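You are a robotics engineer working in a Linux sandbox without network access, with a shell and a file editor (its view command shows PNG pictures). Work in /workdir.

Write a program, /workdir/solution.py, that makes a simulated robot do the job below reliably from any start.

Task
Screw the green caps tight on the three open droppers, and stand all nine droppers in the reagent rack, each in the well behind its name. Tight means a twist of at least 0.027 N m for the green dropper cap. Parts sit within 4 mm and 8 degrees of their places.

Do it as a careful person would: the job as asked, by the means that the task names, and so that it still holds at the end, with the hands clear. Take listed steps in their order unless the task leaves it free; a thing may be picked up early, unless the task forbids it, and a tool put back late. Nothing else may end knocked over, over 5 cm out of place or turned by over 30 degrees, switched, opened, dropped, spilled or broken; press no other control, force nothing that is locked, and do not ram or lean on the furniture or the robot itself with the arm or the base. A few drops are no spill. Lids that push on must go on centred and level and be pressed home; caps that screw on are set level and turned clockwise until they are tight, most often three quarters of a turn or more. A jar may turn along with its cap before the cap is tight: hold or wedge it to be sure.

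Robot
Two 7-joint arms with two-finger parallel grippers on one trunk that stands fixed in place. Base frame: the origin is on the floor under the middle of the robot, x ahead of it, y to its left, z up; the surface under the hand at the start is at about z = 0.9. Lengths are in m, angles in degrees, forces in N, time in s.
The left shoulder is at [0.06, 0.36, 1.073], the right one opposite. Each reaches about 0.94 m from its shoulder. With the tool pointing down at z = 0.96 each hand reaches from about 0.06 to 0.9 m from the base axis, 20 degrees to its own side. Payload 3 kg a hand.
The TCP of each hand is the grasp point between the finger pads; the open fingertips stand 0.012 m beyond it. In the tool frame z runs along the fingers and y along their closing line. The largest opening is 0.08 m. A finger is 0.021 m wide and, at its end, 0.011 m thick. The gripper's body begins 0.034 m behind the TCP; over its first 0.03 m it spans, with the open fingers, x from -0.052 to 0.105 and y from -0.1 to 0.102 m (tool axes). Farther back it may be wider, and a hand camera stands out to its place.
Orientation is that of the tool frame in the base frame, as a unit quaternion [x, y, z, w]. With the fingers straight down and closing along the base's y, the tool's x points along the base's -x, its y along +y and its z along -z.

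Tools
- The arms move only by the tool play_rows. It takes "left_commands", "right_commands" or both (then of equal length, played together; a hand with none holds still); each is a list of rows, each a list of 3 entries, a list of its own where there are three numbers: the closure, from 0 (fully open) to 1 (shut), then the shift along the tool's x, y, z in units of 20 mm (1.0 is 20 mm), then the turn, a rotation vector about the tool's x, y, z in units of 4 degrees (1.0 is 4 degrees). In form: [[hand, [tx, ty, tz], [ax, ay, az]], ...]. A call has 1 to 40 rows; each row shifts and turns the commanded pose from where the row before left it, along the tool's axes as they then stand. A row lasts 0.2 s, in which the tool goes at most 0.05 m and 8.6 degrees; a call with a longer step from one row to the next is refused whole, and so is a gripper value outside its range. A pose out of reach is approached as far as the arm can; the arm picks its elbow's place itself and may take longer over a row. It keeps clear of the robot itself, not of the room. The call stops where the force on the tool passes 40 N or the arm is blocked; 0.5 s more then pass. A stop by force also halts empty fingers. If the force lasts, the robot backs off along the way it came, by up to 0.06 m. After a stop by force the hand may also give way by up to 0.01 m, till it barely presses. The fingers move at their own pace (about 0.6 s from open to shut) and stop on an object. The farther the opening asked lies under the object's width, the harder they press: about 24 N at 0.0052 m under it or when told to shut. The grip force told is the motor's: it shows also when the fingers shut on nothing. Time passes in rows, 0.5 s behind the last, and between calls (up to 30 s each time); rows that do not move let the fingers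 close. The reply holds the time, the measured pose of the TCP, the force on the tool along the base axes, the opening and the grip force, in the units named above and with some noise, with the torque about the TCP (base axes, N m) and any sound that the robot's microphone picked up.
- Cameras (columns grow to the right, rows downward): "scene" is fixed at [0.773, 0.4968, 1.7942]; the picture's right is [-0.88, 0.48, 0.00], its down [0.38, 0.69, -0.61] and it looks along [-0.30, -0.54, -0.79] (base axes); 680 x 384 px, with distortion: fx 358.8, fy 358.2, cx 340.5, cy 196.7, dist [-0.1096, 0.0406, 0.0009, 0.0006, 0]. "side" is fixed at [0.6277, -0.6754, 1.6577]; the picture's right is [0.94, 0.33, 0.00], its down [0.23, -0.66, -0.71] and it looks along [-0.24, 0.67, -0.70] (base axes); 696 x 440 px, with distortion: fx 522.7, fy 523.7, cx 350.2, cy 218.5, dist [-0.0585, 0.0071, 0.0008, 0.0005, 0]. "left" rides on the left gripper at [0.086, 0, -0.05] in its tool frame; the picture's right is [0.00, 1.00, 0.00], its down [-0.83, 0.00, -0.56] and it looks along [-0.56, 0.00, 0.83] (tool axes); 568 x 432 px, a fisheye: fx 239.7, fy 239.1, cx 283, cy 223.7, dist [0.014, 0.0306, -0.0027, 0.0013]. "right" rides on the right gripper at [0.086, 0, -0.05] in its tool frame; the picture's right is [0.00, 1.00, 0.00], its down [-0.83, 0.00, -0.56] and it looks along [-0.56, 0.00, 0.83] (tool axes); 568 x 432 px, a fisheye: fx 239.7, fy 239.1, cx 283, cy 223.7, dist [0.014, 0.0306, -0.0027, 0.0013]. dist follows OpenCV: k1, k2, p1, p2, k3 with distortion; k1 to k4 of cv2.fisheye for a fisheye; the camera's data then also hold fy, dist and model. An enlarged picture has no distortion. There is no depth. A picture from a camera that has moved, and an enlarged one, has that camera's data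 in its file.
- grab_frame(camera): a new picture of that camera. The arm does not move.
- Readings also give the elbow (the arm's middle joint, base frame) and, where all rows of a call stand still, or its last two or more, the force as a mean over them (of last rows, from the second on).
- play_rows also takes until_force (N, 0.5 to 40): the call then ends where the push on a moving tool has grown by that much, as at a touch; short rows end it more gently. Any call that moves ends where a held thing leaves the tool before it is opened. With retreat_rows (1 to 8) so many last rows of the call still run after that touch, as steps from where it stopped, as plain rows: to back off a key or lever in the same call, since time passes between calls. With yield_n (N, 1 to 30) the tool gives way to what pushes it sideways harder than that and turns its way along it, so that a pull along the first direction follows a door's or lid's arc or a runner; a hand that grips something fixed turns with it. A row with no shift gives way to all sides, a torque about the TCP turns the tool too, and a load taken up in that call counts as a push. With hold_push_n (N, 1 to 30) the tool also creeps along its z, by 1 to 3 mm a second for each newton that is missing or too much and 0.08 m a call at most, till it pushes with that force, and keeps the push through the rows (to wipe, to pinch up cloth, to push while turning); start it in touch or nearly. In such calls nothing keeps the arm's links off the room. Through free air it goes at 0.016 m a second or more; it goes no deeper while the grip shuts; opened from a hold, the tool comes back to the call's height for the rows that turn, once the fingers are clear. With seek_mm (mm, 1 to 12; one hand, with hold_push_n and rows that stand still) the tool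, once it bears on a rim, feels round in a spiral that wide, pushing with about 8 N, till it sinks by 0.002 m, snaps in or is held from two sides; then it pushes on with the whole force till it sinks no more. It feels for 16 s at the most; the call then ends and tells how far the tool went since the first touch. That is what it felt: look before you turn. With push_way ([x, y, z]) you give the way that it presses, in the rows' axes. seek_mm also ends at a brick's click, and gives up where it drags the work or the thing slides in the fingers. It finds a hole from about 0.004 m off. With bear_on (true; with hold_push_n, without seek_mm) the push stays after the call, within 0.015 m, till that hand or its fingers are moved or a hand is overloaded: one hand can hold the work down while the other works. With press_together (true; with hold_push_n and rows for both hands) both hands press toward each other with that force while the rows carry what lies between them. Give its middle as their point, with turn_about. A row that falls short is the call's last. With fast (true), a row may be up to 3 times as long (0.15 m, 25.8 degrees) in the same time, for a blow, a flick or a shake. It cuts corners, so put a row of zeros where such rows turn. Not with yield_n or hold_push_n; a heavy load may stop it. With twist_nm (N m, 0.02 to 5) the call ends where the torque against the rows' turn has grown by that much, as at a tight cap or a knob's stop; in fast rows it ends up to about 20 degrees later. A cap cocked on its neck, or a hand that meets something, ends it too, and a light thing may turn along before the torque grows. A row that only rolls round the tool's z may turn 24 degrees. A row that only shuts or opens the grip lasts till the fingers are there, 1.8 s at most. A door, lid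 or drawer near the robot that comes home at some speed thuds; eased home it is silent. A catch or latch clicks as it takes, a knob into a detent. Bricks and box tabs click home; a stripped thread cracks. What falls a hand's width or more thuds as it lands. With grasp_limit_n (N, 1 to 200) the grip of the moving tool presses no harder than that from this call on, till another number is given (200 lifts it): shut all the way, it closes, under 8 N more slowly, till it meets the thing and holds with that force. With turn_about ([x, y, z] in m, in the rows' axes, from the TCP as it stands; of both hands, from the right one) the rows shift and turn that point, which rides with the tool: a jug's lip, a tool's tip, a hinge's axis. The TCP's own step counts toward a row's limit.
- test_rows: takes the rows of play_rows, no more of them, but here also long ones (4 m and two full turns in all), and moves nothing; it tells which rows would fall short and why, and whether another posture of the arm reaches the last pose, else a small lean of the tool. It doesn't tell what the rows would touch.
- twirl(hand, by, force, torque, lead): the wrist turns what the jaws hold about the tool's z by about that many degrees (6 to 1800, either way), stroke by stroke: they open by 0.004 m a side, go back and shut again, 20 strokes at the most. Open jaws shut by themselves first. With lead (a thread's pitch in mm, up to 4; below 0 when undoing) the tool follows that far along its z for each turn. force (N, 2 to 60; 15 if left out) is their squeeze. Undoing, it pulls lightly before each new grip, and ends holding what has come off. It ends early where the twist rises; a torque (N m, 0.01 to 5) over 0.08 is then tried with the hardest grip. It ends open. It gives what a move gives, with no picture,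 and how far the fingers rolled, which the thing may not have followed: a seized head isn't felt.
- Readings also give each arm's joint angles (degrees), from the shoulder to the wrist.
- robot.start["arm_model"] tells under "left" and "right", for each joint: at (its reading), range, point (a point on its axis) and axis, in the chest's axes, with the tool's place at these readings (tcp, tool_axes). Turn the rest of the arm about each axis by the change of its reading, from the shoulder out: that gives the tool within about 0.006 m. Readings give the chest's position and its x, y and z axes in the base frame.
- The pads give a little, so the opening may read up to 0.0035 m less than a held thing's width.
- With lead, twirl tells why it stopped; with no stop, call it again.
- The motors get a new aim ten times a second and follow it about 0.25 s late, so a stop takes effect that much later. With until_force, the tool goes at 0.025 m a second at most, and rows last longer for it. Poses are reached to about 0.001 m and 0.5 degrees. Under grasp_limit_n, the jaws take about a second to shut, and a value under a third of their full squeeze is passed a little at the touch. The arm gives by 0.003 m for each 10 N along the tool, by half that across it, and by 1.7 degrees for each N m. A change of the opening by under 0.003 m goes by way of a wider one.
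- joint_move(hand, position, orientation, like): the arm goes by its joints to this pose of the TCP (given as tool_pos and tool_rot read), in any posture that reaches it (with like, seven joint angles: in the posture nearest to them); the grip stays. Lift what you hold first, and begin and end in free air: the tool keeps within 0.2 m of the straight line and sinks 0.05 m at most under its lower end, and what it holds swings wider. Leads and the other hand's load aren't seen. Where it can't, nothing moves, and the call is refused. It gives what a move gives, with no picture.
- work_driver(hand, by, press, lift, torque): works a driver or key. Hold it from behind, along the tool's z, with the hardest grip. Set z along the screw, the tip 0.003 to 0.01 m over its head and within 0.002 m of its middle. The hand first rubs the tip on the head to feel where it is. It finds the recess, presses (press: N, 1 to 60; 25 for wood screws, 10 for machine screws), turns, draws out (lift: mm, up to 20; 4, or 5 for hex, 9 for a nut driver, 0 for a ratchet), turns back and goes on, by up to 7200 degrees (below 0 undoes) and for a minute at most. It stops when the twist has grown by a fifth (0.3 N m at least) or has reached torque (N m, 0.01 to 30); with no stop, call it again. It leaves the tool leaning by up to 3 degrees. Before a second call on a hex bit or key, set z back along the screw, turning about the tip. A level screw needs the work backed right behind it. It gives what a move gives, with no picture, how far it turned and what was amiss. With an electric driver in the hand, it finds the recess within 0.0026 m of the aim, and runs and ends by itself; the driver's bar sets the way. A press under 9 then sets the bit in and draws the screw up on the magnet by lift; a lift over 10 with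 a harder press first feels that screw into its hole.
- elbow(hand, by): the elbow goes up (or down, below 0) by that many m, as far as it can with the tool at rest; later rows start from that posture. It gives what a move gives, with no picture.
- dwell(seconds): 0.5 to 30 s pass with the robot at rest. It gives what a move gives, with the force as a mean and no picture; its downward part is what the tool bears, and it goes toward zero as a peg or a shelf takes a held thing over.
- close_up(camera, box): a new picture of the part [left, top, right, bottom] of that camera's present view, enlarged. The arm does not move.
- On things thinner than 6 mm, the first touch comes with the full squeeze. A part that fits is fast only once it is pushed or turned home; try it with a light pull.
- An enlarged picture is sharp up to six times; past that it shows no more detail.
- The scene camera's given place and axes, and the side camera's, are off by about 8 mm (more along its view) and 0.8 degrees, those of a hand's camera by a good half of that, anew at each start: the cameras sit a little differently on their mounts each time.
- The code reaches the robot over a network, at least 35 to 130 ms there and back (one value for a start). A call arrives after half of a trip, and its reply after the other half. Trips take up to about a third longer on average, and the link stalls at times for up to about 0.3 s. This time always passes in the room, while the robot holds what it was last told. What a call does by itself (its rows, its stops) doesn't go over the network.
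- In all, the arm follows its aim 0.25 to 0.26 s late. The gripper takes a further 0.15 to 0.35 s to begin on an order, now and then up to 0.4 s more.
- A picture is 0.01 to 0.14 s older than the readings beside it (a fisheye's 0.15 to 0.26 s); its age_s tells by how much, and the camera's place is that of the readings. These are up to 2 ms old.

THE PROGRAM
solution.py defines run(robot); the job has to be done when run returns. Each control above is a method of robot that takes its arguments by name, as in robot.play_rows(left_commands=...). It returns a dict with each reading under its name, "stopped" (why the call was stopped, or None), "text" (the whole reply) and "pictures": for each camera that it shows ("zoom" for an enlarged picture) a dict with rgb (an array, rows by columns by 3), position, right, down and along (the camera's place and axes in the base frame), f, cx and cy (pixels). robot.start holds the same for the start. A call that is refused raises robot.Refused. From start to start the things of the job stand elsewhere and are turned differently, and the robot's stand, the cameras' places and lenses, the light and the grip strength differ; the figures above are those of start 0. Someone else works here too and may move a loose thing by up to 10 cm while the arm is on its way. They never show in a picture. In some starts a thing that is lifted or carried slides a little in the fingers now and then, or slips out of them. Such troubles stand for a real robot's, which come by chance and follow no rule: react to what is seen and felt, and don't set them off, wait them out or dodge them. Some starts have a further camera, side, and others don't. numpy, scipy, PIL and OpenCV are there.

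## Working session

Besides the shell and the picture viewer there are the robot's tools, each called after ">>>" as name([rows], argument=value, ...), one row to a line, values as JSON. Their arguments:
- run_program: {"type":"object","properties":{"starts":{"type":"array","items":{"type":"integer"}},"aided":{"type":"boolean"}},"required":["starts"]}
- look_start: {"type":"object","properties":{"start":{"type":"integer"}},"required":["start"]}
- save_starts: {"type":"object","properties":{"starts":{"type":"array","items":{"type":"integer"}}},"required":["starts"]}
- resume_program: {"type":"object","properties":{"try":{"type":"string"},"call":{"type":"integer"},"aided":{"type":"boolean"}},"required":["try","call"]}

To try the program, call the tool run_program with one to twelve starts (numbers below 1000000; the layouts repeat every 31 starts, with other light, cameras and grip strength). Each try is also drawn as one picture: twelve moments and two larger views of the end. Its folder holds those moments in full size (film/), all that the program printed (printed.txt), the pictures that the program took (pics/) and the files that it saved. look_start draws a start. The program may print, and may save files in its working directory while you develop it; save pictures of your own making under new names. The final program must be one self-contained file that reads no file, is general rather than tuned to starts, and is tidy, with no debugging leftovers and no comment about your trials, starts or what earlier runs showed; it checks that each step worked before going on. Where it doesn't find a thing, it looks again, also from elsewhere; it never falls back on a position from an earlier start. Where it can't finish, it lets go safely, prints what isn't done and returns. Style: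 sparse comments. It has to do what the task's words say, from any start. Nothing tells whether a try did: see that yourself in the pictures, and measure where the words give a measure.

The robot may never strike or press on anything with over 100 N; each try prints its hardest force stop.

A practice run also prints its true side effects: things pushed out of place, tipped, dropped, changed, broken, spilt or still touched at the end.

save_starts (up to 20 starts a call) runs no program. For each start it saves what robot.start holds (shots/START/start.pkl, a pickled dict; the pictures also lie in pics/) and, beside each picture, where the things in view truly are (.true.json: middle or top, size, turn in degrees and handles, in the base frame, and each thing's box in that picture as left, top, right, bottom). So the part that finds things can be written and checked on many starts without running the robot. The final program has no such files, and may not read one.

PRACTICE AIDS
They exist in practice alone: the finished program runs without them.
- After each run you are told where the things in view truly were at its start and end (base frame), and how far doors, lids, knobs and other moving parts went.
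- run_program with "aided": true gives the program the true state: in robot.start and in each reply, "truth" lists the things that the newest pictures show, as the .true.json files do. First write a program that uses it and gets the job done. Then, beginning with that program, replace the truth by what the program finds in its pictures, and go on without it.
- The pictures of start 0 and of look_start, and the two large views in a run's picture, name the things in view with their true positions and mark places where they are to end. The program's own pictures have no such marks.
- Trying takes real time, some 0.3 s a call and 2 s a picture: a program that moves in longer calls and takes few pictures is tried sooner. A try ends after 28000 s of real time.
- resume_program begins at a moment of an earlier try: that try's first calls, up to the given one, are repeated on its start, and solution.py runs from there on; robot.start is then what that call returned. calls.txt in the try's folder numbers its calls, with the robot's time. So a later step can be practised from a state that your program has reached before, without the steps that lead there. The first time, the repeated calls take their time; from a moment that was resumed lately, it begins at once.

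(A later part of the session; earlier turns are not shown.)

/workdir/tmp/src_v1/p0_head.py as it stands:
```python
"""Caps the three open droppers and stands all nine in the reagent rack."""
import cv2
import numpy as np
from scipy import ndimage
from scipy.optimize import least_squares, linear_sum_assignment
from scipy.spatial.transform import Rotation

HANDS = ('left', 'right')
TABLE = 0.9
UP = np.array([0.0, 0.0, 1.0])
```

```bash
cd /workdir; cat src/p9_job.py
```

```text
class Job(Hands):
    PATIENCE = 9

    def __init__(self, robot):
        super().__init__(robot)
        self.rack, self.things, self.racked = None, [], {}
        self.free = np.zeros(CELLS.shape[:2], bool)
        self.surveys, self.idle, self.stale, self.all_tight = 0, 0, True, False

    def survey(self):
        self.surveys += 1
        survey = self.look_around(self.surveys - 1)
        rack = survey.rack()
        if rack is None:
            raise Trouble('the rack is not to be seen')
        self.rack, rack.names = rack, self.rack and self.rack.names
        self.follow_rack()
        self.racked = {name: thing for name, thing in self.racked.items() if survey.shows_racked(thing)}
        for thing in self.racked.values():
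            survey.explain(thing)
        known, self.things = self.things, survey.things(rack, list(self.racked.values()), self.free)
        for thing in self.things:
            thing.tight = thing.kind == 'capped' and (thing.colour != 'green' or self.all_tight)
            for old in known:
                if (old.kind, old.colour) == (thing.kind, thing.colour) and length(old.middle - thing.middle) < 0.005:
                    thing.name, thing.tight = old.name, old.tight or thing.tight
        self.room = Room(survey, rack, self.things + list(self.racked.values()), max(self.idle - 2, 0))
        self.free |= self.room.clear | rack.covers(CELLS, 0.04)
        self.stale = False

    def follow_rack(self):
        for name, thing in self.racked.items():
            thing.base = at(self.rack.well(name), Rack.FLOOR)

    def of_kind(self, kind):
        """The things of a kind that stand on the counter, the nearest first."""
        return sorted((thing for thing in self.things if thing.kind == kind and not self.astray(thing)),
                      key=lambda thing: thing.base[0])

    def astray(self, thing):
        return not thing.standing or self.rack.covers(thing.base[:2], 0)

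    def blocker(self, thing):
        """A standing thing that keeps the hands from this one."""
        others = sorted((other for other in self.room.things if other is not thing and other.standing),
                        key=lambda other: other.distance(thing.grip[:2]) - other.height)
        for count in range(1, min(len(others), 6) + 1):
            if self.grasp_for(thing, self.arms, without=others[:count]):
                return others[count - 1]

    def access(self, thing, depth=3):
        """A way to take the thing; what stands in that way is moved off."""
        for _ in range(5):
            pose = self.grasp_for(thing, self.arms)
            other = depth and not pose and self.blocker(thing)
            if not other:
                break
            self.relocate(other, depth - 1)
        if not pose:
            raise Trouble(f'no hand gets at the {thing}')
        return pose

    def relocate(self, thing, depth=3):
        self.grasp(thing, self.access(thing, depth))
        if thing not in self.things:
            self.things.append(self.racked.pop(thing.name))
        self.set_down()

    def examine(self, thing):
        """Looks from a slant which end of a lying cap or open dropper is its top."""
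        for arm, yaw in itertools.product(self.arms, bearing(thing.axis) + np.array([0, 180, 35, -35, 145, -145])):
            point = at(thing.middle[:2] - 0.04 * heading(yaw), 0.98)
            if arm.slack(point + 0.04 * UP, yaw, 15) < 0.005:
                continue
            self.hover(arm, point, yaw, 15)
            view = arm.zoom(thing.middle, thing.height / 2 + 0.02)
            if thing.kind == 'open':
                middles = thing.middle + np.outer(np.arange(-0.033, 0.034, 0.002), thing.axis)
                thing.try_poses([view], *poses_through(middles, thing.height / 2, np.outer([1, -1], thing.axis)))
            thing.locate([view])
            print('DBG examine', thing, round(bearing(thing.axis)), round(yaw), round(thing.score, 2), round(thing.hollow(view), 2), thing.coloured(view))
            if thing.score > 0.27 and (thing.kind == 'open' or thing.coloured(view) > 0.6):
                if thing.kind == 'cap' and (thing.hollow(view) > 0.3) == ((view.eye - thing.middle) @ thing.axis > 0):
                    thing.flip()
                return
        raise Trouble(f'the {thing} cannot be made out')

    def tidy_up(self, things):
        """Stands one thing that has gone astray on the counter; tells whether there was one to be got at."""
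        astray = [thing for thing in things if self.astray(thing) and (self.grasp_for(thing, self.arms) or self.blocker(thing))]
        if astray:
            thing = astray[self.surveys % len(astray)]
            if thing.kind != 'capped' and abs(thing.axis[2]) < 0.1:
                self.examine(thing)
            self.stale = True
            self.relocate(thing)
        return bool(astray)

    @staticmethod
    def turning_pose(arm, bottle, roll=145):
        """The hand straight above; as given, the whole range of the wrist is left for turning clockwise."""
        return Pose(arm, arm.yaw_for(bottle.base, roll - 45 * arm.side), 0.0, 0.006)

    def seat(self, bottle):
        """Sets the held cap on the bottle's neck; one that lands on the neck's rim is lifted and set anew."""
        arm = self.hold.arm
        yaw = self.turning_pose(arm, bottle, 90).yaw
        for _ in range(3):
            views = []
            for turn in (-90, 0):
                self.hover(arm, bottle.point(0.12), yaw + turn)
                views.append(self.inspect(arm, bottle, views))
            aim = self.yaw_at(bottle.point(RIM_HEIGHT), yaw, [bottle])
            if aim is None:
                break
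            self.bring(bottle.point(0.097), aim)
            for miss in (0, 0.0008, -0.0008):
                self.descend(arm, *self.hold.pose(bottle.point(0.0715) + at(miss * heading(aim), 0), aim), 0.0003)
                before = self.hold.now().base - bottle.base
                touched = arm.lower(arm.position[2] - 0.016, 0.001, 3.0)
                rim = self.hold.now().base - bottle.base
                print('DBG seat', touched, (before * 1000).round(1), (rim * 1000).round(1), arm.read('wrist_force'), round(self.hold.pitch))
                if touched and rim[2] < 0.0648:
                    return
                arm.shift(UP * (0.0715 - rim[2]))
        raise Trouble(f'the cap does not go onto the {bottle}')

    def twist(self, degrees, push):
        """Turns the cap, clockwise if above 0, pressing the bottle onto the counter; tells how far, and whether it met the stop."""
        arm = self.hold.arm
        start = arm.roll(arm.position, arm.yaw)
        rows = [arm.row()] * 4 + [arm.row(turn=(0, 0, 4 * np.sign(degrees)))] * min(int(abs(degrees) / 4), 36)
        stopped = arm.play(rows, hold_push_n=push, turn_about=[*self.hold.base[:2], 0.0], **{'twist_nm': 0.04} if degrees > 0 else {})['stopped']
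        turned = start - arm.roll(arm.position, arm.yaw)
        print('DBG twist', round(turned), stopped and stopped[:60], arm.position.round(4), arm.read('wrist_force'), arm.read('wrist_torque'), round(arm.width, 4))
        if stopped and 'torque' not in stopped:
            raise Trouble(f'the turning was stopped: {stopped}')
        return turned, bool(stopped)

    def tighten(self, arm, bottle):
        """Turns the cap till it has stopped the hand twice running, and checks that it sits down on the bottle."""
        bottle.shape = BODY + cap_shape(RIM_HEIGHT)[:1]
        total, stops = 0, 0
        while total < 1100 and stops < 2:
            if not self.hold:
                self.grasp(bottle, self.turning_pose(arm, bottle))
            left = arm.roll(arm.position, arm.yaw) + 45 * arm.side + 148
            turned, stopped = self.twist(left, 13 if total < 500 else 20)
            total += max(turned, 10)
            stops = (stops if turned < 25 else 0) + 1 if stopped else 0
            if left - turned < 40 or stops == 2 or total >= 1100:
                self.release()
        self.hover(arm, bottle.grip + 0.035 * UP, arm.yaw)
        view = self.inspect(arm, bottle)
        bottle.become('capped')
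        body = fit([view], BODY, bottle.base, UP, [(0.002, 0, 0), (0, 0.002, 0)])[0]
        gap = fit([view], cap_shape(RIM_HEIGHT), body, UP, [0.005 * UP, 0.001 * arm.axes[:, 1]])[0][2] - body[2]
        print('DBG tight', round(total), stops, round(gap * 1000, 1))
        if stops == 2 and gap > 0.0016:
            self.grasp(bottle, self.turning_pose(arm, bottle, 0))
            self.twist(-140, 13)
            self.release()
        if stops < 2 or gap > 0.0016:
            raise Trouble(f'the cap of the {bottle} is not tight')
        bottle.tight = True
        self.all_tight = not self.untight()

    def take_cap(self, caps):
        options = {self.grasp_for(cap, self.arms): cap for cap in caps}
        pose = self.best([pose for pose in options if pose], lambda arm, yaw, pitch, lift: 0.0001 * abs(pitch) + lift)
        cap = options[pose] if pose else caps[self.surveys % len(caps)]
        self.grasp(cap, pose or self.access(cap))
        return cap

    def untight(self):
        return 0 if self.all_tight else 3 - sum(thing.tight and thing.colour == 'green' for thing in self.things)

    def cap_next(self):
        if self.tidy_up([thing for thing in self.things if thing.colour == 'green']):
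            return
        caps = self.of_kind('cap')
        bottles = [thing for thing in self.of_kind('capped') if not thing.tight] + self.of_kind('open') * bool(caps)
        if not bottles:
            raise Trouble('a green cap or its dropper is not to be seen or got at')
        bottle = bottles[0]
        if not self.fit_for_turning(bottle, 0.05)[cell_of(bottle.base)]:
            self.relocate(bottle)
        if bottle.kind == 'open':
            cap = self.take_cap(caps)
            self.seat(bottle)
            self.release()
            self.things.remove(cap)
            self.room.things.remove(cap)
            bottle.become('capped')
        self.tighten(self.active or self.arms[0], bottle)

    def rack_arm(self):
        return min(self.arms, key=lambda arm: length(arm.shoulder[:2] - self.rack.centre))

    def read_rack(self):
        rack, arm = self.rack, self.rack_arm()
        spot = np.array([0.05, 0]) + 0.02 * np.sin(self.surveys - 1) * heading(137 * self.surveys)
        self.hover(arm, rack.points(spot) + 0.16 * UP, rack.angle)
        scores = np.array([rack.read(arm.zoom(rack.points(well + Rack.LABEL), 0.033), index) for index, well in enumerate(Rack.WELLS)])
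        wells, names = linear_sum_assignment(-scores)
        print('DBG rack', names, scores[wells, names].round(2), np.sort(scores)[:, -2].round(2))
        if scores[wells, names].min() < 0.4:
            raise Trouble('the names on the rack cannot be read')
        rack.names = [list(NAMES)[index] for index in names]

    def identify(self, thing):
        """Reads the dropper's name, going round it as far as needed."""
        alike = [name for name in NAMES if NAMES[name] == thing.colour]
        names = [name for name in alike if name not in self.racked and all(other.name != name for other in self.things)]
        if len(names) == 1 and not thing.name:
            thing.name = names[0]
        views, tried = [], []
        while not thing.name and len(views) < 5:
            options = []
            for side in thing.side + np.arange(-180, 180, 10):
                point, apart = at(thing.base[:2] + 0.025 * heading(side), 1.025), abs(wrap(side - np.array(tried)))
                cost = abs(wrap(side - thing.side)) + np.sum(np.maximum(90 - 3 * apart, 0) + 60 * (apart < 60) * (len(views) > 1))
                options += [(cost + 25 * (arm is not self.rack_arm()), arm, point, side) for arm in self.arms
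                            if arm.slack(point + 0.02 * UP, side + 180) > 0.004]
            if not options:
                return
            _, arm, point, side = min(options, key=lambda option: option[0])
            self.hover(arm, point, side + 180)
            views.append(self.inspect(arm, thing))
            tried.append(side)
            name = thing.read(views[-1], alike)
            thing.name = name if name in names else None
            side, band = thing.label_side(views)
            print('DBG side', round(thing.side), round(tried[-1]), side, round(band, 3))
            thing.side = side if band > 0.03 else thing.side + 120

    def insert(self, thing):
        arm, rack = self.hold.arm, self.rack
        yaw = self.yaw_at(at(rack.well(thing.name), Rack.FLOOR), rack.angle)
        if yaw is None:
            raise Trouble(f'there is no room at the well of the {thing}')
        self.bring(rack.well(thing.name), yaw)
        before = rack.well(thing.name)
        score = rack.register([arm.view()], 0.0007, 0.007, np.arange(-2, 2.1, 0.5))
        print('DBG register', round(score, 2), ((rack.well(thing.name) - before) * 1000).round(1), round(yaw - rack.angle))
        if score < 0.4:
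            raise Trouble('the rack is not where it was')
        self.follow_rack()
        self.descend(arm, *self.hold.pose(rack.well(thing.name) + 0.006 * UP, yaw), 0.0006)
        touched = arm.lower(arm.position[2] - 0.04, 0.002, 5.0)
        print('DBG insert', touched, ((self.hold.now().base - at(rack.well(thing.name), TABLE)) * 1000).round(1), arm.read('wrist_force'))
        if self.hold.now().base[2] > Rack.FLOOR + 0.012:
            self.inspect_held()
        if self.hold.now().base[2] > Rack.FLOOR + 0.012:
            reply = arm.play([arm.row()] * 3, hold_push_n=4, seek_mm=3)
            print('DBG seek', reply['stopped'], ((self.hold.now().base - at(rack.well(thing.name), TABLE)) * 1000).round(1), arm.read('wrist_force'))
        if not touched or self.hold.now().base[2] > Rack.FLOOR + 0.012:
            raise Trouble(f'the {thing} does not go into its well')
        self.release()
        self.things.remove(thing)
        self.racked[thing.name] = thing
        self.follow_rack()

    def unracked(self):
        return len(NAMES) - len(self.racked)

    def rack_next(self):
        if not self.rack.names:
            self.read_rack()
        if self.tidy_up([thing for thing in self.things if thing.tight]):
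            return
        droppers = [thing for thing in self.of_kind('capped') if thing.tight]
        if not droppers:
            raise Trouble('no further dropper is to be seen or got at')
        thing = droppers[max(self.idle - 1, 0) % len(droppers)]
        for moved in (False, True):
            if moved:
                self.relocate(thing)
            if self.grasp_for(thing, [self.rack_arm()], [0]):
                self.identify(thing)
                pose = thing.name and self.grasp_for(thing, [self.rack_arm()], [0])
                if pose:
                    self.grasp(thing, pose)
                    self.insert(thing)
                    self.stale = not self.unracked()
                    return
        raise Trouble(f'the {thing} cannot be told or taken')

    def pursue(self, step, missing):
        """Repeats the step till nothing is missing or it gets no further; looks round anew whenever in doubt."""
        self.idle, least = 0, np.inf
        while self.idle < self.PATIENCE:
            try:
                if self.stale:
                    self.idle += 1
                    self.survey()
                if not missing():
                    return
                if missing() < least:
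                    self.idle, least = 0, missing()
                step()
            except Trouble as trouble:
                print(f'Looking again: {trouble}.')
                self.stale = True
                self.make_safe()


def run(robot):
    job = Job(robot)
    try:
        job.pursue(job.cap_next, job.untight)
        job.pursue(job.rack_next, job.unracked)
        job.park()
    except Trouble as trouble:
        print(f'Giving up: {trouble}.')
    if job.untight():
        print(f'Not done: {job.untight()} of the three green caps not screwed tight.')
    if job.unracked():
        print('Not in the rack:', ', '.join(name for name in NAMES if name not in job.racked))
    if not (job.untight() or job.unracked()):
        print('The three green caps are tight, and all nine droppers stand in their wells.')
```

```bash
cd /workdir; cat src/p0_head.py src/p1_view.py src/p2_calib.py src/p3_fit.py src/p4_things.py
```

```text
"""Caps the three open droppers and stands all nine in the reagent rack."""
import collections
import functools
import itertools

import cv2
import numpy as np
from scipy import ndimage
from scipy.optimize import least_squares, linear_sum_assignment
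from scipy.spatial.transform import Rotation

HANDS = ('left', 'right')
TABLE = 0.9
UP = np.array([0.0, 0.0, 1.0])


class Trouble(Exception):
    """A step did not work out; the robot makes safe and looks again."""


def length(v):
    return np.sqrt(np.einsum('...i,...i', v, v))


def unit(v):
    return v / (length(v)[..., None] + 1e-12)


def at(xy, z):
    return np.array([xy[0], xy[1], z], float)


def heading(degrees):
    return np.array([np.cos(np.radians(degrees)), np.sin(np.radians(degrees))])


def bearing(v):
    return np.degrees(np.arctan2(v[1], v[0]))


def wrap(degrees):
    return (degrees + 180.0) % 360.0 - 180.0


def grid(low, high, step):
    xs, ys = (np.arange(a, b + step / 2, step) for a, b in zip(low, high))
    return np.stack(np.meshgrid(xs, ys, indexing='ij'), -1)


def lifted(xy, z):
    return np.concatenate([xy, np.broadcast_to(z, xy.shape[:-1])[..., None]], -1)


def grey(rgb):
    return rgb @ np.full(3, 1 / 3, np.float32)


def blur(image, sigma):
    return cv2.GaussianBlur(image.astype(np.float32), (0, 0), sigma)


def band_pass(image, fine, coarse):
    return blur(image, fine) - blur(image, coarse)


def pick(image, pixels):
    count = pixels.size // 2
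    padded = np.zeros((-(-count // 512) * 512, 2), np.float32)
    padded[:count] = pixels.reshape(-1, 2)
    values = cv2.remap(image, padded.reshape(-1, 512, 2), None, cv2.INTER_LINEAR)
    return values.reshape(len(padded), -1)[:count].reshape(pixels.shape[:-1] + image.shape[2:])


class View:
    """A hand camera's picture. `mount` corrects its given pose: own shift, own turn, base-frame offset."""

    def __init__(self, picture, mount=np.zeros(9)):
        self.picture = picture
        self.rgb = np.asarray(picture['rgb'])
        self.focal = np.array([picture['f'], picture.get('fy', picture['f'])])
        self.centre = np.array([picture['cx'], picture['cy']]) - 0.5
        self.fisheye = picture['dist'] if picture.get('model') == 'fisheye' else None
        self.place(mount)

    def place(self, mount):
        given = np.array([self.picture[k] for k in ('right', 'down', 'along')], float).T
        given = Rotation.from_matrix(given).as_matrix()
        self.eye = self.picture['position'] + given @ mount[:3] - mount[6:]
        self.axes = given @ Rotation.from_rotvec(mount[3:6]).as_matrix()

    def _bend(self, angle):
        k, a2 = self.fisheye, angle * angle
        return angle * (1 + a2 * (k[0] + a2 * (k[1] + a2 * (k[2] + a2 * k[3]))))

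    def project(self, points):
        local = (np.asarray(points, float) - self.eye) @ self.axes
        if self.fisheye is None:
            return local[..., :2] / np.maximum(local[..., 2:], 1e-6) * self.focal + self.centre
        radius = length(local[..., :2])[..., None] + 1e-12
        angle = np.minimum(np.arctan2(radius, local[..., 2:]), 1.6)
        return local[..., :2] / radius * self._bend(angle) * self.focal + self.centre

    def rays(self, pixels):
        flat = (np.asarray(pixels, float) - self.centre) / self.focal
        if self.fisheye is None:
            return unit(lifted(flat, 1.0)) @ self.axes.T
        radius = length(flat) + 1e-12
        table = np.linspace(0, 1.6, 800)
        angle = np.interp(radius, self._bend(table), table)
        return lifted(flat * (np.sin(angle) / radius)[..., None], np.cos(angle)) @ self.axes.T

    def on_level(self, pixels, z):
        rays = self.rays(pixels)
        return self.eye + rays * (z - self.eye[2]) / rays[..., 2:]

    def sample(self, image, points):
        return pick(image, self.project(points))

    def shows(self, points):
        """Which points lie in the picture, clear of its rim and of the gripper."""
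        pixels = self.project(points)
        flat = (pixels - self.centre) / self.focal
        inside = np.minimum(*np.moveaxis(np.minimum(pixels - 2, np.array(self.rgb.shape[1::-1]) - 3 - pixels), -1, 0)) > 0
        if self.fisheye is None:
            return inside & ((np.asarray(points) - self.eye) @ self.axes[:, 2] > 0)
        return inside & (length(flat) < 1.13) & (flat[..., 1] < 0.25)


AREA = (np.array([0.22, -0.60]), np.array([1.0, 0.62]))


def peak_offset(scores, index):
    """Sub-cell place of a maximum."""
    place = np.array(index, float)
    for axis, step in enumerate(np.eye(scores.ndim, dtype=int)):
        if 0 < index[axis] < scores.shape[axis] - 1:
            low, mid, high = (scores[tuple(index + k * step)] for k in (-1, 0, 1))
            if 2 * mid - low - high > 1e-9:
                place[axis] += (high - low) / (2 * (2 * mid - low - high))
    return place


def summit(scores):
    return np.array(np.unravel_index(np.argmax(scores), scores.shape))


def counter_matches(views, search):
    """Pixels of two views that show the same spot of the counter's pattern."""
    cells = lifted(grid(*AREA, 0.001), TABLE)
    half, plans = 16, []
    for view in views:
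        seen = view.shows(cells) & (length(cells[..., :2] - view.eye[:2]) < 0.27)
        size = 2 * (half + search) + 1
        seen = cv2.erode(seen.astype(np.uint8), np.ones((size, size), np.uint8), borderValue=0)
        pattern = band_pass(np.log(view.sample(grey(view.rgb), cells) + 10), 0.8, 2.5)
        plans.append((np.clip(pattern, -0.08, 0.08), seen[::30, ::30] > 0))
    matches = []
    for a, (first, seen_a) in enumerate(plans):
        for b, (second, seen_b) in enumerate(plans[:a]):
            spots, wide = [], half + search
            for i, j in np.argwhere(seen_a & seen_b) * 30:
                scores = cv2.matchTemplate(second[i - wide:i + wide + 1, j - wide:j + wide + 1],
                                           first[i - half:i + half + 1, j - half:j + half + 1],
                                           cv2.TM_CCOEFF_NORMED)
                best = summit(scores)
                if scores.max() > 0.45 and (scores > 0.7 * scores.max()).sum() < 16 and max(abs(best - search)) < search:
                    spots.append([cells[i, j], cells[i, j] + at(peak_offset(scores, best) - search, 0) * 0.001])
            if spots:
                spots = np.array(spots)
                matches.append((views[a], views[a].project(spots[:, 0]), views[b], views[b].project(spots[:, 1])))
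    return matches


def calibrate(views, tools):
    """Finds how the camera really sits, so that its views of the counter agree. `tools` are the tool's poses."""
    terms = np.vstack([np.hstack([np.eye(3)[:, :2], axes]) for _, axes in tools])
    offsets = np.concatenate([view.picture['position'] - tool[0] for view, tool in zip(views, tools)])
    offset = at(np.linalg.lstsq(terms, offsets, rcond=None)[0], 0)
    mount = np.zeros(6)

    def misfit(trial):
        for view in views:
            view.place(np.r_[trial, offset])
        gaps = [(a.on_level(p, TABLE) - b.on_level(q, TABLE))[:, :2].ravel() for a, p, b, q in matches]
        return np.concatenate(gaps + [trial * np.repeat([0.03, 0.01], 3)]) * 1000

    for search in (24, 4):
        matches = counter_matches(views, search)
        if sum(len(match[1]) for match in matches) < 30:
            raise Trouble('too little of the counter is to be seen')
        for scale in (2.0, 0.3):
            mount = least_squares(misfit, mount, loss='cauchy', f_scale=scale, x_scale=0.005).x
        gaps = misfit(mount)
    print('DBG calib', len(gaps) // 2, np.median(abs(gaps)).round(3), (mount * np.repeat([1000, 57.3], 3)).round(2))
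    if np.median(abs(gaps)) > 0.6:
        raise Trouble('the views of the counter do not agree')
    return np.r_[mount, offset]


def outline(view, shape, bases, axes):
    """Short strokes along the edges that a round thing shows to the view, for each of its poses."""
    to_eye = view.eye - bases
    height = (to_eye * axes).sum(1, keepdims=True)
    distance = length(to_eye - height * axes)[:, None] + 1e-9
    front = (to_eye - height * axes) / distance
    along = np.linspace(0, 1, 12)
    strokes = []
    for kind, *numbers in shape:
        if kind == 'side':
            r0, h0, r1, h1 = numbers
            radii, heights = r0 + (r1 - r0) * along, h0 + (h1 - h0) * along
            angles = np.arccos(np.clip((radii + (r1 - r0) / (h1 - h0) * (height - heights)) / distance, -1, 1))
            strokes += [(radii, heights, angles), (radii, heights, -angles)]
        else:
            # An end that faces the view shows its far edge against the ground.
            middle = np.pi * ({'top': 1, 'foot': -1, 'ring': 0}[kind] * (height - numbers[1]) > 0)
            strokes += [(numbers[0] + 0 * along, numbers[1] + 0 * along, middle + 0.75 * (along + part))
                        for part in (-1.5, -0.5, 0.5)]
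    radii, heights, angles = (np.stack(part, -2).astype(np.float32) for part in zip(*strokes))
    local = np.stack(np.broadcast_arrays(radii * np.cos(angles), radii * np.sin(angles), heights), -1)
    return bases[:, None, None] + local @ np.stack([front, np.cross(axes, front), axes], 1)[:, None]


def edge_strength(view, strokes, sigma):
    """How sharply the picture changes across each stroke."""
    pixels, size = view.project(strokes).astype(np.float32), np.array(view.rgb.shape[1::-1])
    low = np.clip([pixels[..., k].min() - 3 * sigma - 2 for k in (0, 1)], 0, size - 4).astype(int)
    high = np.clip([pixels[..., k].max() + 3 * sigma + 3 for k in (0, 1)], low + 4, size).astype(int)
    image = blur(np.log(view.rgb[low[1]:high[1], low[0]:high[0]] + np.float32(20)), sigma)
    right, down = (pick(cv2.Sobel(image, cv2.CV_32F, *order), pixels - low) for order in ((1, 0), (0, 1)))
    tangents = unit(np.gradient(pixels, axis=-2))[..., None, :, :]
    return length((tangents[..., 1] @ right - tangents[..., 0] @ down)[..., 0, :]) * 0.31 * sigma / strokes.shape[2]


def match(views, shape, bases, axes, step):
    """How well each pose fits the edges in the pictures, if poses lie `step` apart."""
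    scores = np.zeros(len(bases))
    for view in views:
        sigma = max(1.0, 0.55 * step * view.focal[0] / length(bases.mean(0) + 0.03 * axes.mean(0) - view.eye))
        for first in range(0, len(bases), 1000):
            part = slice(first, first + 1000)
            scores[part] += np.sqrt(edge_strength(view, outline(view, shape, bases[part], axes[part]), sigma)).mean(1)
    return scores / len(views)


def lattice(counts):
    return np.stack(np.meshgrid(*[np.arange(-n, n + 1) for n in counts]), -1).reshape(-1, len(counts))


def fit(views, shape, base, axis, shifts, tilts=(), middle=0.0):
    """Moves a shape onto the edges in the pictures, by at most these shifts and these tilts about the height `middle`."""
    freedoms = np.array([[*shift, 0, 0, 0] for shift in shifts] + [[0, 0, 0, *tilt] for tilt in tilts])
    lever = 0.7 * max(abs(stroke[2] - middle) for stroke in shape)
    step = 0.0007 if len(freedoms) < 3 else 0.0011
    counts = np.ceil((length(freedoms[:, :3]) + lever * length(freedoms[:, 3:])) / step).astype(int)
    freedoms = freedoms / counts[:, None]
    for _ in range(4):
        trials = lattice(counts) @ freedoms
        axes = Rotation.from_rotvec(trials[:, 3:]).apply(axis)
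        bases = base + trials[:, :3] + middle * (axis - axes)
        scores = match(views, shape, bases, axes, step)
        base, axis = bases[np.argmax(scores)], axes[np.argmax(scores)]
        freedoms, step, counts = freedoms / 2.2, step / 2.2, np.full(len(counts), 3 if len(counts) < 3 else 2)
    return base, axis, scores.max()


NAMES = {'THIOSULFATE': 'green', 'ALKALINITY DYE': 'green', 'ACID TITRANT': 'green',
         'DPD BUFFER': 'yellow', 'DPD DYE': 'yellow', 'PHENOL RED': 'red',
         'CALCIUM BUFFER': 'blue', 'CALCIUM DYE': 'blue', 'EDTA TITRANT': 'blue'}
HUES = {'green': (-0.68, 0.74, -0.06), 'yellow': (0.47, 0.34, -0.81),
        'blue': (-0.68, -0.04, 0.73), 'red': (0.82, -0.39, -0.42)}
BODY_RADIUS, CAP_RADIUS, RIM_HEIGHT = 0.0135, 0.0106, 0.0583
BODY = [('side', BODY_RADIUS, 0.008, BODY_RADIUS, 0.038), ('side', 0.012, 0.040, 0.012, 0.048),
        ('ring', BODY_RADIUS, 0.0411), ('ring', BODY_RADIUS, 0.0078)]
NECK = [('side', 0.0079, 0.059, 0.0079, 0.065), ('side', 0.0033, 0.0735, 0.0024, 0.0785),
        ('ring', 0.008, 0.0599), ('top', 0.008, 0.066), ('top', 0.002, 0.0802)]
LETTER_WIDTHS = {'I': 12, 'M': 56, 'E': 32, 'F': 31, 'L': 32, 'T': 37, 'A': 46, 'Y': 46, ' ': 12}


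def cap_shape(rim):
    return [('side', CAP_RADIUS, rim + 0.002, CAP_RADIUS, rim + 0.024),
            ('ring' if rim else 'foot', CAP_RADIUS, rim + 0.0003), ('top', 0.0103, rim + 0.0263)]


def directions(*elevations):
    """Unit vectors about 15 degrees apart."""
    return np.vstack([lifted(across * heading(np.linspace(0, 360, int(24 * across) + 1, endpoint=False)).T, up)
                      for across, up in heading(np.array(elevations)).T])


def poses_through(points, height, axes):
    """Bases and axes of all poses that have `height` at one of the points."""
    return (points[:, None] - height * axes).reshape(-1, 3), np.tile(axes, (len(points), 1))


def chroma(tones):
    return tones @ np.float32(np.eye(3) - 1 / 3)


def has_hue(tones, colour, least=0.3):
    along = tones @ np.float32(HUES[colour])
    return (along > least) & (along > 0.95 * length(chroma(tones)))


def lettering(text, width, height=None):
    """The text as it would be printed, dark on light."""
    parts = []
    for letter in text:
        canvas = np.zeros((120, 120), np.uint8)
        cv2.putText(canvas, '-' if letter == ' ' else letter, (10, 100), cv2.FONT_HERSHEY_SIMPLEX, 3, 255, 9)
        x, y, w, h = cv2.boundingRect(canvas)
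        glyph = cv2.resize(canvas[y:y + h, x:x + w], (LETTER_WIDTHS.get(letter, 42), 81)) * (letter != ' ')
        parts.append(np.pad(glyph, ((0, 0), (2 if letter in 'AYT' else 7 if letter == 'I' else 5,) * 2)))
    line = np.hstack(parts)[:, 4:-4].astype(np.float32)
    line = cv2.resize(line, (width, height or round(width * 81 / line.shape[1])), interpolation=cv2.INTER_AREA)
    return -band_pass(np.pad(line, 12), 1.0, 5)[10:-10, 10:-10]


def likeness(rgb, prints):
    image = band_pass(np.log(grey(rgb) + 10), 0.7, 5)
    return max(cv2.matchTemplate(image, print_, cv2.TM_CCOEFF_NORMED).max() for print_ in prints)


class Thing:
    """A loose 'cap', an 'open' dropper or a 'capped' one; `axis` points from its foot to its top."""
    # shape, height, radius, height of the grip, width there
    KINDS = {'cap': (cap_shape(0), 0.027, CAP_RADIUS, 0.0185, 2 * CAP_RADIUS),
             'open': (BODY + NECK, 0.081, BODY_RADIUS, 0.05, 0.026),
             'capped': (BODY + cap_shape(RIM_HEIGHT), 0.085, BODY_RADIUS, 0.069, 2 * CAP_RADIUS)}

    def __init__(self, kind, colour, base, axis=UP):
        self.colour, self.base, self.axis = colour, base, axis
        self.name, self.side, self.tight, self.score = None, 0.0, colour != 'green', 0.0
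        self.become(kind)

    def become(self, kind):
        self.kind = kind
        self.shape, self.height, self.radius, self.grip_height, self.width = self.KINDS[kind]
        self.opening = self.width + 0.012

    def __str__(self):
        noun = 'cap' if self.kind == 'cap' else f'{self.kind} dropper'
        return f'{(self.name or self.colour).lower()} {noun} at ({self.middle[0]:.3f}, {self.middle[1]:.3f})'

    @property
    def plumb(self):
        return abs(self.axis[2]) > 0.99

    @property
    def standing(self):
        return self.axis[2] > 0.99

    @property
    def middle(self):
        return self.point(self.height / 2)

    @property
    def grip(self):
        """Where the TCP goes to take it; the fingertips stay above what it rests on."""
        point = self.point(self.grip_height)
        return at(point, max(point[2], self.rims()[:, 2].min() + 0.0185))

    def point(self, height):
        return self.base + height * self.axis

    def rims(self):
        """Points round its foot and round its top."""
        across = unit(np.cross(self.axis, [0.6, 0.8, 0] if self.plumb else UP))
        ring = self.radius * heading(np.arange(0, 360, 45)).T @ [across, np.cross(self.axis, across)]
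        return np.vstack([self.base + ring, self.point(self.height) + ring])

    def distance(self, xy):
        """From its axis, as seen from above."""
        span = self.height * self.axis[:2]
        share = np.clip((xy - self.base[:2]) @ span / (span @ span + 1e-9), 0, 1)
        return length(xy - self.base[:2] - share[..., None] * span)

    def locate(self, views, within=0.005):
        self.base, self.axis, self.score = fit(views, self.shape, self.base, self.axis, [(within, 0, 0), (0, within, 0)],
                                               [] if self.plumb else [0.17 * UP], self.height / 2)

    def try_poses(self, views, bases, axes):
        scores = match(views, self.shape, bases, axes, 0.003)
        self.base, self.axis, self.score = bases[np.argmax(scores)], axes[np.argmax(scores)], scores.max()

    def tones(self, view, points):
        return np.log(view.sample(view.rgb, points) + 8.0) - np.median(np.log(view.rgb[::4, ::4] + 8.0), (0, 1))

    def coloured(self, view):
        """How much of the cap's place shows the cap's colour."""
        return has_hue(self.tones(view, self.point(self.height - 0.0135) + 0.0047 * lattice((1, 1, 1))), self.colour).mean()

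    def hollow(self, view):
        """How unevenly lit the end of a cap looks that faces the view; its closed top is even."""
        rim = self.rims().reshape(2, -1, 3)[int((view.eye - self.middle) @ self.axis > 0)]
        disc = rim.mean(0) + np.multiply.outer((0.2, 0.5, 0.8), rim - rim.mean(0))
        return np.ptp(np.percentile(self.tones(view, disc)[..., 1], (10, 90)))

    def flip(self):
        self.base, self.axis = self.point(self.height), -self.axis

    def surface(self, heights, azimuths):
        rings = BODY_RADIUS * heading(azimuths).T
        return self.base + lifted(np.broadcast_to(rings, (len(heights),) + rings.shape), heights[:, None])

    def read(self, view, names):
        """The name that the label shows to this view, if it is beyond doubt."""
        facing = bearing(view.eye - self.base)
        label = view.sample(view.rgb, self.surface(np.arange(0.0365, 0.0245, -0.00015), facing + np.arange(-85, 85, 0.637)))
        scores = sorted((likeness(label, [lettering(name, width) for width in (134, 137, 140, 143)]), name) for name in names)
        print('DBG read', [(round(float(s), 2), n) for s, n in scores])
        return scores[-1][1] if scores[-1][0] > max([0.55] + [score + 0.17 for score, _ in scores[:-1]]) else None

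    def label_side(self, views):
        """The azimuth of the label's coloured band, and how well that fits the views."""
        azimuths = np.arange(0, 360, 4.0)
        marks, weights = np.zeros(len(azimuths)), np.zeros(len(azimuths))
        for view in views:
            weight = np.maximum(heading(azimuths).T @ unit((view.eye - self.base)[:2]) - 0.4, 0)
            band, paper = (np.log(view.sample(view.rgb, self.surface(np.array(heights), azimuths)) + 8.0)
                           for heights in ((0.0352, 0.0372, 0.0392), (0.009, 0.014, 0.028)))
            tint = chroma(band.mean(0) - paper.mean(0)) @ np.float32(HUES[self.colour])
            marks += weight * np.clip(tint, 0, 0.25)
            weights += weight
        marks /= weights + 0.2
        within = abs(wrap(azimuths - azimuths[:, None])) < 70
        fits = ndimage.gaussian_filter1d(within @ marks / within.sum(1) - ~within @ marks / (~within).sum(1), 3, mode='wrap')
        return azimuths[np.argmax(fits)], fits.max()


class Rack:
    """The rack's own x points from the names to their wells."""
    TOP, FLOOR, SIZE = 0.93, 0.907, np.array([0.132, 0.292])
    WELLS = np.array([(0.042, 0.057 * (2 - k)) for k in range(5)] + [(-0.020, 0.057 * (1.5 - k)) for k in range(4)])
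    LABEL, LABEL_SIZE = np.array([-0.0323, 0]), np.array([0.0194, 0.0526])

    def __init__(self, centre, angle):
        self.centre, self.angle = centre, angle
        self.names = None

    def points(self, local, turn=0.0):
        angle = self.angle + turn
        return lifted(self.centre + local @ np.array([heading(angle), heading(angle + 90)]), self.TOP)

    def covers(self, xy, margin):
        local = (xy - self.centre) @ np.array([heading(self.angle), heading(self.angle + 90)]).T
        return (abs(local) < self.SIZE / 2 + margin).all(-1)

    def bears(self, bases, axes):
        """In which poses a dropper rests on the rack or the counter without being inside them."""
        points = bases + np.multiply.outer((0.0, 0.04, 0.08), axes)
        bottoms = points[..., 2] - 0.012 * length(axes[:, :2])
        tops = np.where(self.covers(points[..., :2], 0), self.TOP, TABLE)
        in_well = length(points[..., None, :2] - self.points(self.WELLS)[:, :2]).min(-1) < 0.01
        floors = np.where(in_well & (axes[:, 2] > 0.7), self.FLOOR, tops)
        return ((bottoms - floors).min(0) > -0.004) & ((bottoms - tops).min(0) < 0.006)

    def register(self, views, step, reach, turns):
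        """Moves the rack onto its white labels in the pictures; tells how well they match."""
        local = grid(-self.SIZE / 2 - reach, self.SIZE / 2 + reach, step)
        edge = round(reach / step)
        offsets = local[edge:-edge, edge:-edge, None] - self.WELLS - self.LABEL
        model = np.clip((self.LABEL_SIZE / 2 - abs(offsets)) / step + 0.5, 0, 1).prod(-1).sum(-1).astype(np.float32)
        scores = []
        for turn in turns:
            points = self.points(local, turn)
            plans = [np.where(view.shows(points), view.sample(view.rgb, points).min(-1), np.nan) for view in views]
            plan = median(np.array(plans, np.float32))
            low, high = np.nanpercentile(plan, (35, 92)) if np.isfinite(plan).any() else (0, 0)
            plan = np.nan_to_num(np.clip((plan - low) / (high - low + 1) * 2 - 0.5, 0, 1), nan=0.2).astype(np.float32)
            scores.append(cv2.matchTemplate(band_pass(plan, 1, 5), band_pass(model, 1, 5), cv2.TM_CCOEFF_NORMED))
        scores = np.array(scores)
        index, *shift = peak_offset(scores, summit(scores))
        self.angle += np.interp(index, np.arange(len(turns)), turns)
        self.centre = self.points((np.array(shift) - edge) * step)[:2]
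        return scores.max()

    def well(self, name):
        return self.points(self.WELLS[self.names.index(name)])

    def read(self, view, index):
        """How well each name matches the label before this well."""
        local = self.WELLS[index] + self.LABEL - grid((-0.0115, -0.028), (0.0115, 0.028), 0.0003)
        label = view.sample(view.rgb, self.points(local))
        scores = []
        for name in NAMES:
            words = name.split()
            lines = [label] if len(words) == 1 else [label[:45], label[-45:]]
            sizes = [[(min(round(len(word) * height * aspect), 160), height) for height in (13, 15, 17, 19)
                      for aspect in (0.88, 0.94, 1.0, 1.06, 1.12)] for word in words]
            scores.append(np.mean([likeness(line, [lettering(word, *size) for size in options])
                                   for line, word, options in zip(lines, words, sizes)]))
        return scores
```

```bash
cd /workdir; cat src/p5_survey.py
```

```text
CELL = 0.002
CELLS = grid(*AREA, CELL)


def local_mean(image, weights, sigma):
    def smooth(part):
        small = cv2.resize(part.astype(np.float32), None, fx=0.25, fy=0.25, interpolation=cv2.INTER_AREA)
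        return cv2.resize(blur(small, sigma / 4), part.shape[1::-1])
    return smooth(np.nan_to_num(image) * weights[..., None]) / (smooth(weights)[..., None] + 1e-4)


def median(stack):
    """The median along the first axis of all that isn't NaN."""
    count = (~np.isnan(stack)).sum(0, keepdims=True)
    ordered = np.sort(stack, 0)
    return sum(np.take_along_axis(ordered, k, 0)[0] for k in ((count - 1) // 2, count // 2)) / 2


def cell_of(xy):
    index = np.clip(np.round((np.asarray(xy)[..., :2] - AREA[0]) / CELL), 0, np.array(CELLS.shape[:2]) - 1).astype(int)
    return index[..., 0], index[..., 1]


def peaks(image, least, apart):
    tops = (image == ndimage.maximum_filter(image, int(2 * apart / CELL) + 1)) & (image > least)
    labels, count = ndimage.label(tops, np.ones((3, 3)))
    return [AREA[0] + CELL * np.array(c) for c in ndimage.center_of_mass(tops, labels, range(1, count + 1))]


def large(mask, area):
    labels = ndimage.label(mask)[0]
    return mask & (np.bincount(labels.ravel())[labels] * CELL ** 2 > area)


def distance_to(mask):
    return ndimage.distance_transform_edt(~mask) * CELL if mask.any() else np.ones(mask.shape)


class Survey:
    """What many views tell together: where the counter is bare, and what stands on it."""

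    def __init__(self, views):
        self.views = views
        ground = lifted(CELLS, TABLE)
        self.seen = np.array([view.shows(ground) & (length(CELLS - view.eye[:2]) < 0.55) for view in views])
        self.tones = np.array([blur(np.log(view.sample(blur(view.rgb, 0.5), ground) + 8), 0.8) for view in views])
        self.tones[~self.seen] = np.nan
        for tones, seen in zip(self.tones, self.seen):
            tones -= np.median(tones[seen][::7], 0)
        for _ in range(2):
            plan = median(self.tones)
            for tones, seen in zip(self.tones, self.seen):
                tones -= np.median((tones - plan)[seen][::7], 0)
                tones -= local_mean(tones - plan, abs(tones - plan).max(-1) < 0.15, 20)
        self.plan = plan = np.nan_to_num(median(self.tones))
        change = np.array([blur(np.minimum(abs(c.mean(-1)) + 2 * abs(chroma(c)).max(-1), 0.4), 0.7)
                           for c in np.nan_to_num(self.tones - plan)])
        count = self.seen.sum(0)
        flat = (((change < 0.07) & self.seen).sum(0) > 0.35 * count) & (count >= 3) & (abs(chroma(plan)).max(-1) < 0.12)
        light = (plan - local_mean(plan, flat & (abs(plan.mean(-1)) < 0.25), 40)).mean(-1)
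        self.paper = ndimage.binary_fill_holes(large(flat & (light > 0.25), 0.01))
        self.ground = flat & (light > -0.45) & ((light < 0.16) | (distance_to(self.paper) < 0.007))
        self.ground = ndimage.binary_opening(self.ground, iterations=2)
        self.filled = np.where(self.ground, np.clip((change - 0.05) / 0.1, 0, 1), 1)
        self.hues = {colour: has_hue(np.nan_to_num(self.tones), colour) for colour in HUES}
        self.dark = distance_to(large(ndimage.binary_opening(light < -0.5, iterations=3), 0.002)) < 0.01
        self.dark = ndimage.binary_fill_holes(self.dark)
        self.broad = large(distance_to(distance_to(self.ground) > 0.026) < 0.028, 0.012)
        self.telling = self.seen & ~self.broad
        self.taken = np.zeros_like(self.broad)

    def count(self, marks, z):
        """Sums what the views have marked on the counter along their rays through the level z."""
        total = 0
        for view, mark in zip(self.views, marks):
            scale = (view.eye[2] - TABLE) / (view.eye[2] - z)
            i, j = (view.eye[:2] - AREA[0]) / CELL * (1 - scale)
            total = total + cv2.warpAffine(mark.astype(np.float32), np.array([[scale, 0, j], [0, scale, i]]),
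                                           mark.shape[1::-1], flags=cv2.INTER_LINEAR | cv2.WARP_INVERSE_MAP)
        return total

    def hue_share(self, colour, z):
        return self.count(self.hues[colour], z) / np.maximum(self.count(self.seen, z), 3)

    def solid_share(self, z):
        rays = self.count(self.telling, z)
        return (self.count(self.filled * self.telling, z) + 0.69 * np.maximum(3 - rays, 0)) / np.maximum(rays, 3)

    def explain(self, thing):
        """Rays that meet a known thing tell nothing of others."""
        self.taken |= thing.distance(CELLS) < 0.02
        for view, telling in zip(self.views, self.telling):
            ball = thing.radius * 1.25 * unit(np.indices((3, 3, 2)).reshape(3, -1).T - [1, 1, 0.5])
            points = np.vstack([thing.point(height) + ball for height in (0.004, thing.height - 0.006)])
            shadow = view.eye + (points - view.eye) * (view.eye[2] - TABLE) / (view.eye[2] - points[:, 2:])
            corners = cv2.convexHull(((shadow[:, :2] - AREA[0]) / CELL)[:, ::-1].round().astype(np.int32))
            cv2.fillConvexPoly(telling.view(np.uint8), corners, 0)

    def nearest(self, point, count):
        views = [view for view in self.views if view.shows(point + np.outer([-0.04, 0.04], UP)).all()]
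        return sorted(views, key=lambda view: length(view.eye - point))[:count]

    def heights(self):
        levels = np.arange(TABLE + 0.005, 1.09, 0.005)
        sums = np.cumsum([self.solid_share(z) - 0.68 for z in levels], 0)
        heights = np.where((sums.max(0) > 0.3) | self.broad, levels[sums.argmax(0)], TABLE)
        heights[self.taken] = TABLE
        # Low fringes round the known things are their shadows.
        sure = large((heights > TABLE) & (distance_to(self.taken) > np.where(heights > 0.955, 0.012, 0.03)), 0.0002)
        heights[distance_to(sure) > 0.012] = TABLE
        # Even colour stops the rays without being tall: so the sponge, dark things and the floor beyond the edge.
        sponge = ndimage.binary_opening(self.plan @ np.float32([-0.3, 1, -0.7]) > 0.16, np.ones((7, 7)))
        sponge = distance_to(large(sponge, 0.004))
        heights = np.where(sponge < 0.025, np.where(sponge < 0.003, 0.936, TABLE), heights)
        heights[(distance_to(self.taken) < 0.03) & ~large(heights > TABLE, 0.0002)] = TABLE
        tall = (heights > 1.04) & (distance_to(self.dark) > 0.015) & (CELLS[..., 0] > AREA[0][0] + 0.13)
        tall = ndimage.binary_opening(tall, iterations=4)
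        return np.where(distance_to(tall) < 0.008, heights, np.minimum(heights, 0.996))

    def rack(self):
        blue = ndimage.binary_closing(self.hue_share('blue', Rack.TOP) > 0.4, iterations=8)
        labels, count = ndimage.label(large(blue, 0.012))
        best, best_score = None, 0.35
        for label in range(1, count + 1):
            centre, sides, angle = cv2.minAreaRect(CELLS[labels == label].astype(np.float32))
            views = self.nearest(at(centre, Rack.TOP), 3)
            for flip in (0, 180) if views else ():
                rack = Rack(np.array(centre), angle + 90 * (sides[0] > sides[1]) + flip)
                score = rack.register(views, 0.002, 0.04, np.arange(-10, 11, 2))
                if score > best_score:
                    best, best_score = rack, score
                    rack.register(views, 0.001, 0.005, np.arange(-2, 2.1, 0.5))
        return best

    def floor(self, xy):
        return at(xy, TABLE + 0.001 * self.paper[cell_of(xy)])

    def standing(self, kind, colour, marks, least):
        """Things of this kind fitted to the peaks of the marks."""
        for xy in peaks(marks, least, 0.015):
            thing = Thing(kind, colour, self.floor(xy))
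            views = self.nearest(thing.point(0.04), 6)
            if len(views) > 2:
                thing.locate(views)
                thing.score *= marks[cell_of(xy)]
                yield thing

    def capped_droppers(self, colour):
        marks = blur(self.hue_share(colour, 0.972), 2) * ~self.broad
        return [thing for thing in self.standing('capped', colour, marks, 0.6) if thing.score > 0.4]

    def caps(self):
        found = []
        for xy in peaks(blur(self.hue_share('green', 0.912), 2) * ~self.taken, 0.6, 0.015):
            views = self.nearest(at(xy, 0.93), 8)
            if len(views) > 1:
                upright, lying = Thing('cap', 'green', self.floor(xy)), Thing('cap', 'green', None)
                upright.locate(views)
                middles = self.floor(xy) + CAP_RADIUS * UP + 0.003 * lattice((1, 1, 0))
                lying.try_poses(views, *poses_through(middles, 0.0135, directions(0)[:13]))
                lying.locate(views, 0.002)
                if np.median([upright.hollow(view) for view in views[:5]]) > 0.35:
                    upright.flip()
                found.append(max(upright, lying, key=lambda thing: thing.score))
        return [thing for thing in found if thing.score > 0.45]

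    def open_droppers(self):
        body = blur(np.mean([self.solid_share(z) for z in (0.92, 0.935, 0.95, 0.96)], 0), 2.5)
        above = blur(self.solid_share(0.99), 4)
        found = list(self.standing('open', 'green', body * ~(self.broad | self.dark | self.taken), 0.75))
        for thing in found:
            around = body[cell_of(thing.base[:2] + 0.026 * heading(np.arange(0, 360, 10)).T)]
            band = thing.label_side(self.nearest(thing.point(0.04), 12))[1]
            thing.score += (2 * min(band, 0.05) - 0.4 * max(above[cell_of(thing.base)] - 0.4, 0)
                            - 0.5 * max(np.median(around) - 0.5, 0))
        return [thing for thing in found if thing.score > 0.35]

    def solid_body(self, thing):
        points = [thing.point(height) for height in (0.01, 0.025, 0.04)]
        return np.mean([blur(self.solid_share(point[2]), 1.5)[cell_of(point)] for point in points])

    def fallen_open(self, free):
        """Open droppers that lie in the free area."""
        solid = blur(self.solid_share(TABLE + BODY_RADIUS) * free, 1.5)
        found = []
        for xy in peaks(blur(solid, 4) * ~(self.taken | self.broad), 0.8, 0.025):
            thing, views = Thing('open', 'green', None), self.nearest(at(xy, 0.93), 6)
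            bases, axes = poses_through(self.floor(xy) + BODY_RADIUS * UP + 0.003 * lattice((5, 5, 0)), 0.028, directions(0))
            filled = np.mean([solid[cell_of(bases + height * axes + side * np.cross(axes, UP))] for height, side in
                              ((0.004, -0.008), (0.004, 0.008), (0.042, -0.008), (0.042, 0.008), (0.055, 0), (0.064, 0))], 0)
            if len(views) > 2:
                thing.try_poses(views, bases[filled > filled.max() - 0.1], axes[filled > filled.max() - 0.1])
                thing.locate(views, 0.002)
                thing.score += filled.max() - 0.85
                print('DBG fallen', thing, round(filled.max(), 2), round(thing.score, 2), round(bearing(thing.axis)))
                found.append(thing)
        return [thing for thing in found if thing.score > 0.28]

    def strays(self, colour, rack, free):
        """Capped droppers in the free area in any pose: lying, leaning, on the rack or in a well."""
        marked = self.hues[colour]
        if colour == 'blue':
            # The caps are of a stronger blue than the rack's top, and lighter than its shady parts.
            top = np.median(self.plan[rack.covers(CELLS, 0) & has_hue(self.plan, colour)], 0)
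            tones = np.nan_to_num(self.tones)
            marked = has_hue(tones, colour, top @ HUES[colour] + 0.08) & (tones[..., 2] > top[2] - 0.15)
        levels = np.arange(0.912, 1.005, 0.005)
        marks = np.array([blur(self.count(marked, z) / np.maximum(self.count(self.seen, z), 3), 2.5) for z in levels])
        found = []
        for xy in peaks(marks.max(0) * free, 0.5, 0.015):
            column = marks[(slice(None), *cell_of(xy))]
            cap = at(xy, np.median(levels[column > column.max() - 0.05]))
            thing, views = Thing('capped', colour, None), self.nearest(cap, 6)
            bases, axes = poses_through(cap + lattice((1, 1, 2)) * [0.003, 0.003, 0.004], 0.0715, directions(*range(-30, 91, 15)))
            resting = rack.bears(bases, axes)
            if len(views) > 2 and resting.any():
                thing.try_poses(views, bases[resting], axes[resting])
                self.refine(thing, views, rack)
                print('DBG stray', thing, round(column.max(), 2), round(thing.score, 2), round(self.solid_body(thing), 2), thing.middle[2].round(3), thing.axis.round(2), rack.bears(thing.base[None], thing.axis[None])) if thing.score > 0.45 else 0
                if thing.score > 0.45 and self.solid_body(thing) > 0.6 and rack.bears(thing.base[None], thing.axis[None]).all():
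                    thing.score *= column.max() * (0.85 if 0.1 < abs(thing.axis[2]) < 0.99 else 1)
                    found.append(thing)
        return [thing for thing in found if thing.score > 0.3]

    def refine(self, thing, views, rack):
        """Finds the exact pose of a dropper; one that is about upright or level rests on what is under it."""
        for _ in range(2):
            across = unit(np.cross(thing.axis, UP + [0.001, 0, 0]))
            for tilt in (across, np.cross(thing.axis, across)):
                thing.base, thing.axis, _ = fit(views, thing.shape, thing.base, thing.axis,
                                                [0.003 * thing.axis, 0.002 * np.cross(tilt, thing.axis)], [0.15 * tilt], 0.05)
        middle, floors = thing.middle, np.array([TABLE, Rack.TOP, Rack.FLOOR] if rack.covers(thing.middle[:2], 0) else [TABLE])
        if thing.standing:
            thing.base, thing.axis = at(middle, floors[np.argmin(abs(floors - thing.base[2]))]), UP
        elif abs(thing.axis[2]) < 0.08:
            thing.axis = unit(at(thing.axis, 0))
            thing.base = at(middle, max(middle[2], TABLE + BODY_RADIUS)) - thing.height / 2 * thing.axis
        thing.locate(views, 0.002)

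    def shows_racked(self, thing):
        """Whether the dropper's cap is in its place, and its well doesn't look like a dark hole."""
        well, circle = at(thing.base, Rack.TOP), lifted(heading(np.arange(0, 360, 15)).T, 0.0)
        views = self.nearest(well, 4)
        depths = [np.log(np.median(view.sample(view.rgb[..., 2].copy(), well + 0.0175 * circle)) + 8.0)
                  - np.log(np.percentile(view.sample(view.rgb.max(-1), well + 0.009 * circle), 80) + 8.0) for view in views]
        print('DBG racked', thing, np.round(depths, 2), np.round([thing.coloured(view) for view in views], 2))
        return bool(views) and np.median(depths) < 0.35 and np.median([thing.coloured(view) for view in views]) > 0.5

    def accept(self, candidates, count):
        chosen = []
        for thing in sorted(candidates, key=lambda thing: -thing.score):
            if len(chosen) < count and not self.taken[cell_of(thing.middle)]:
                self.explain(thing)
                chosen.append(thing)
        return chosen

    def things(self, rack, racked, free):
        """The loose caps and droppers, given the racked ones; fallen ones are sought in the free area."""
        def missing(colour):
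            return list(NAMES.values()).count(colour) - sum(thing.colour == colour for thing in racked + droppers)

        droppers, caps = [], []
        for colour in HUES:
            droppers += self.accept(self.capped_droppers(colour), missing(colour))
        if missing('green'):
            caps = self.accept(self.caps(), missing('green'))
            droppers += self.accept(self.open_droppers(), missing('green'))
        for thing in racked + droppers:
            thing.side = thing.label_side(self.nearest(thing.point(0.04), 12))[0]
            free = free & (thing.distance(CELLS) > 0.017)
        for colour in sorted(HUES, key='green'.__eq__):
            if missing(colour):
                fallen = self.strays(colour, rack, free) + (self.fallen_open(free) if colour == 'green' else [])
                droppers += self.accept(fallen, missing(colour))
        capped = [thing.point(0.0715) for thing in droppers if thing.kind == 'capped']
        return droppers + [cap for cap in caps if all(length(cap.middle - point) > 0.012 for point in capped)]
```

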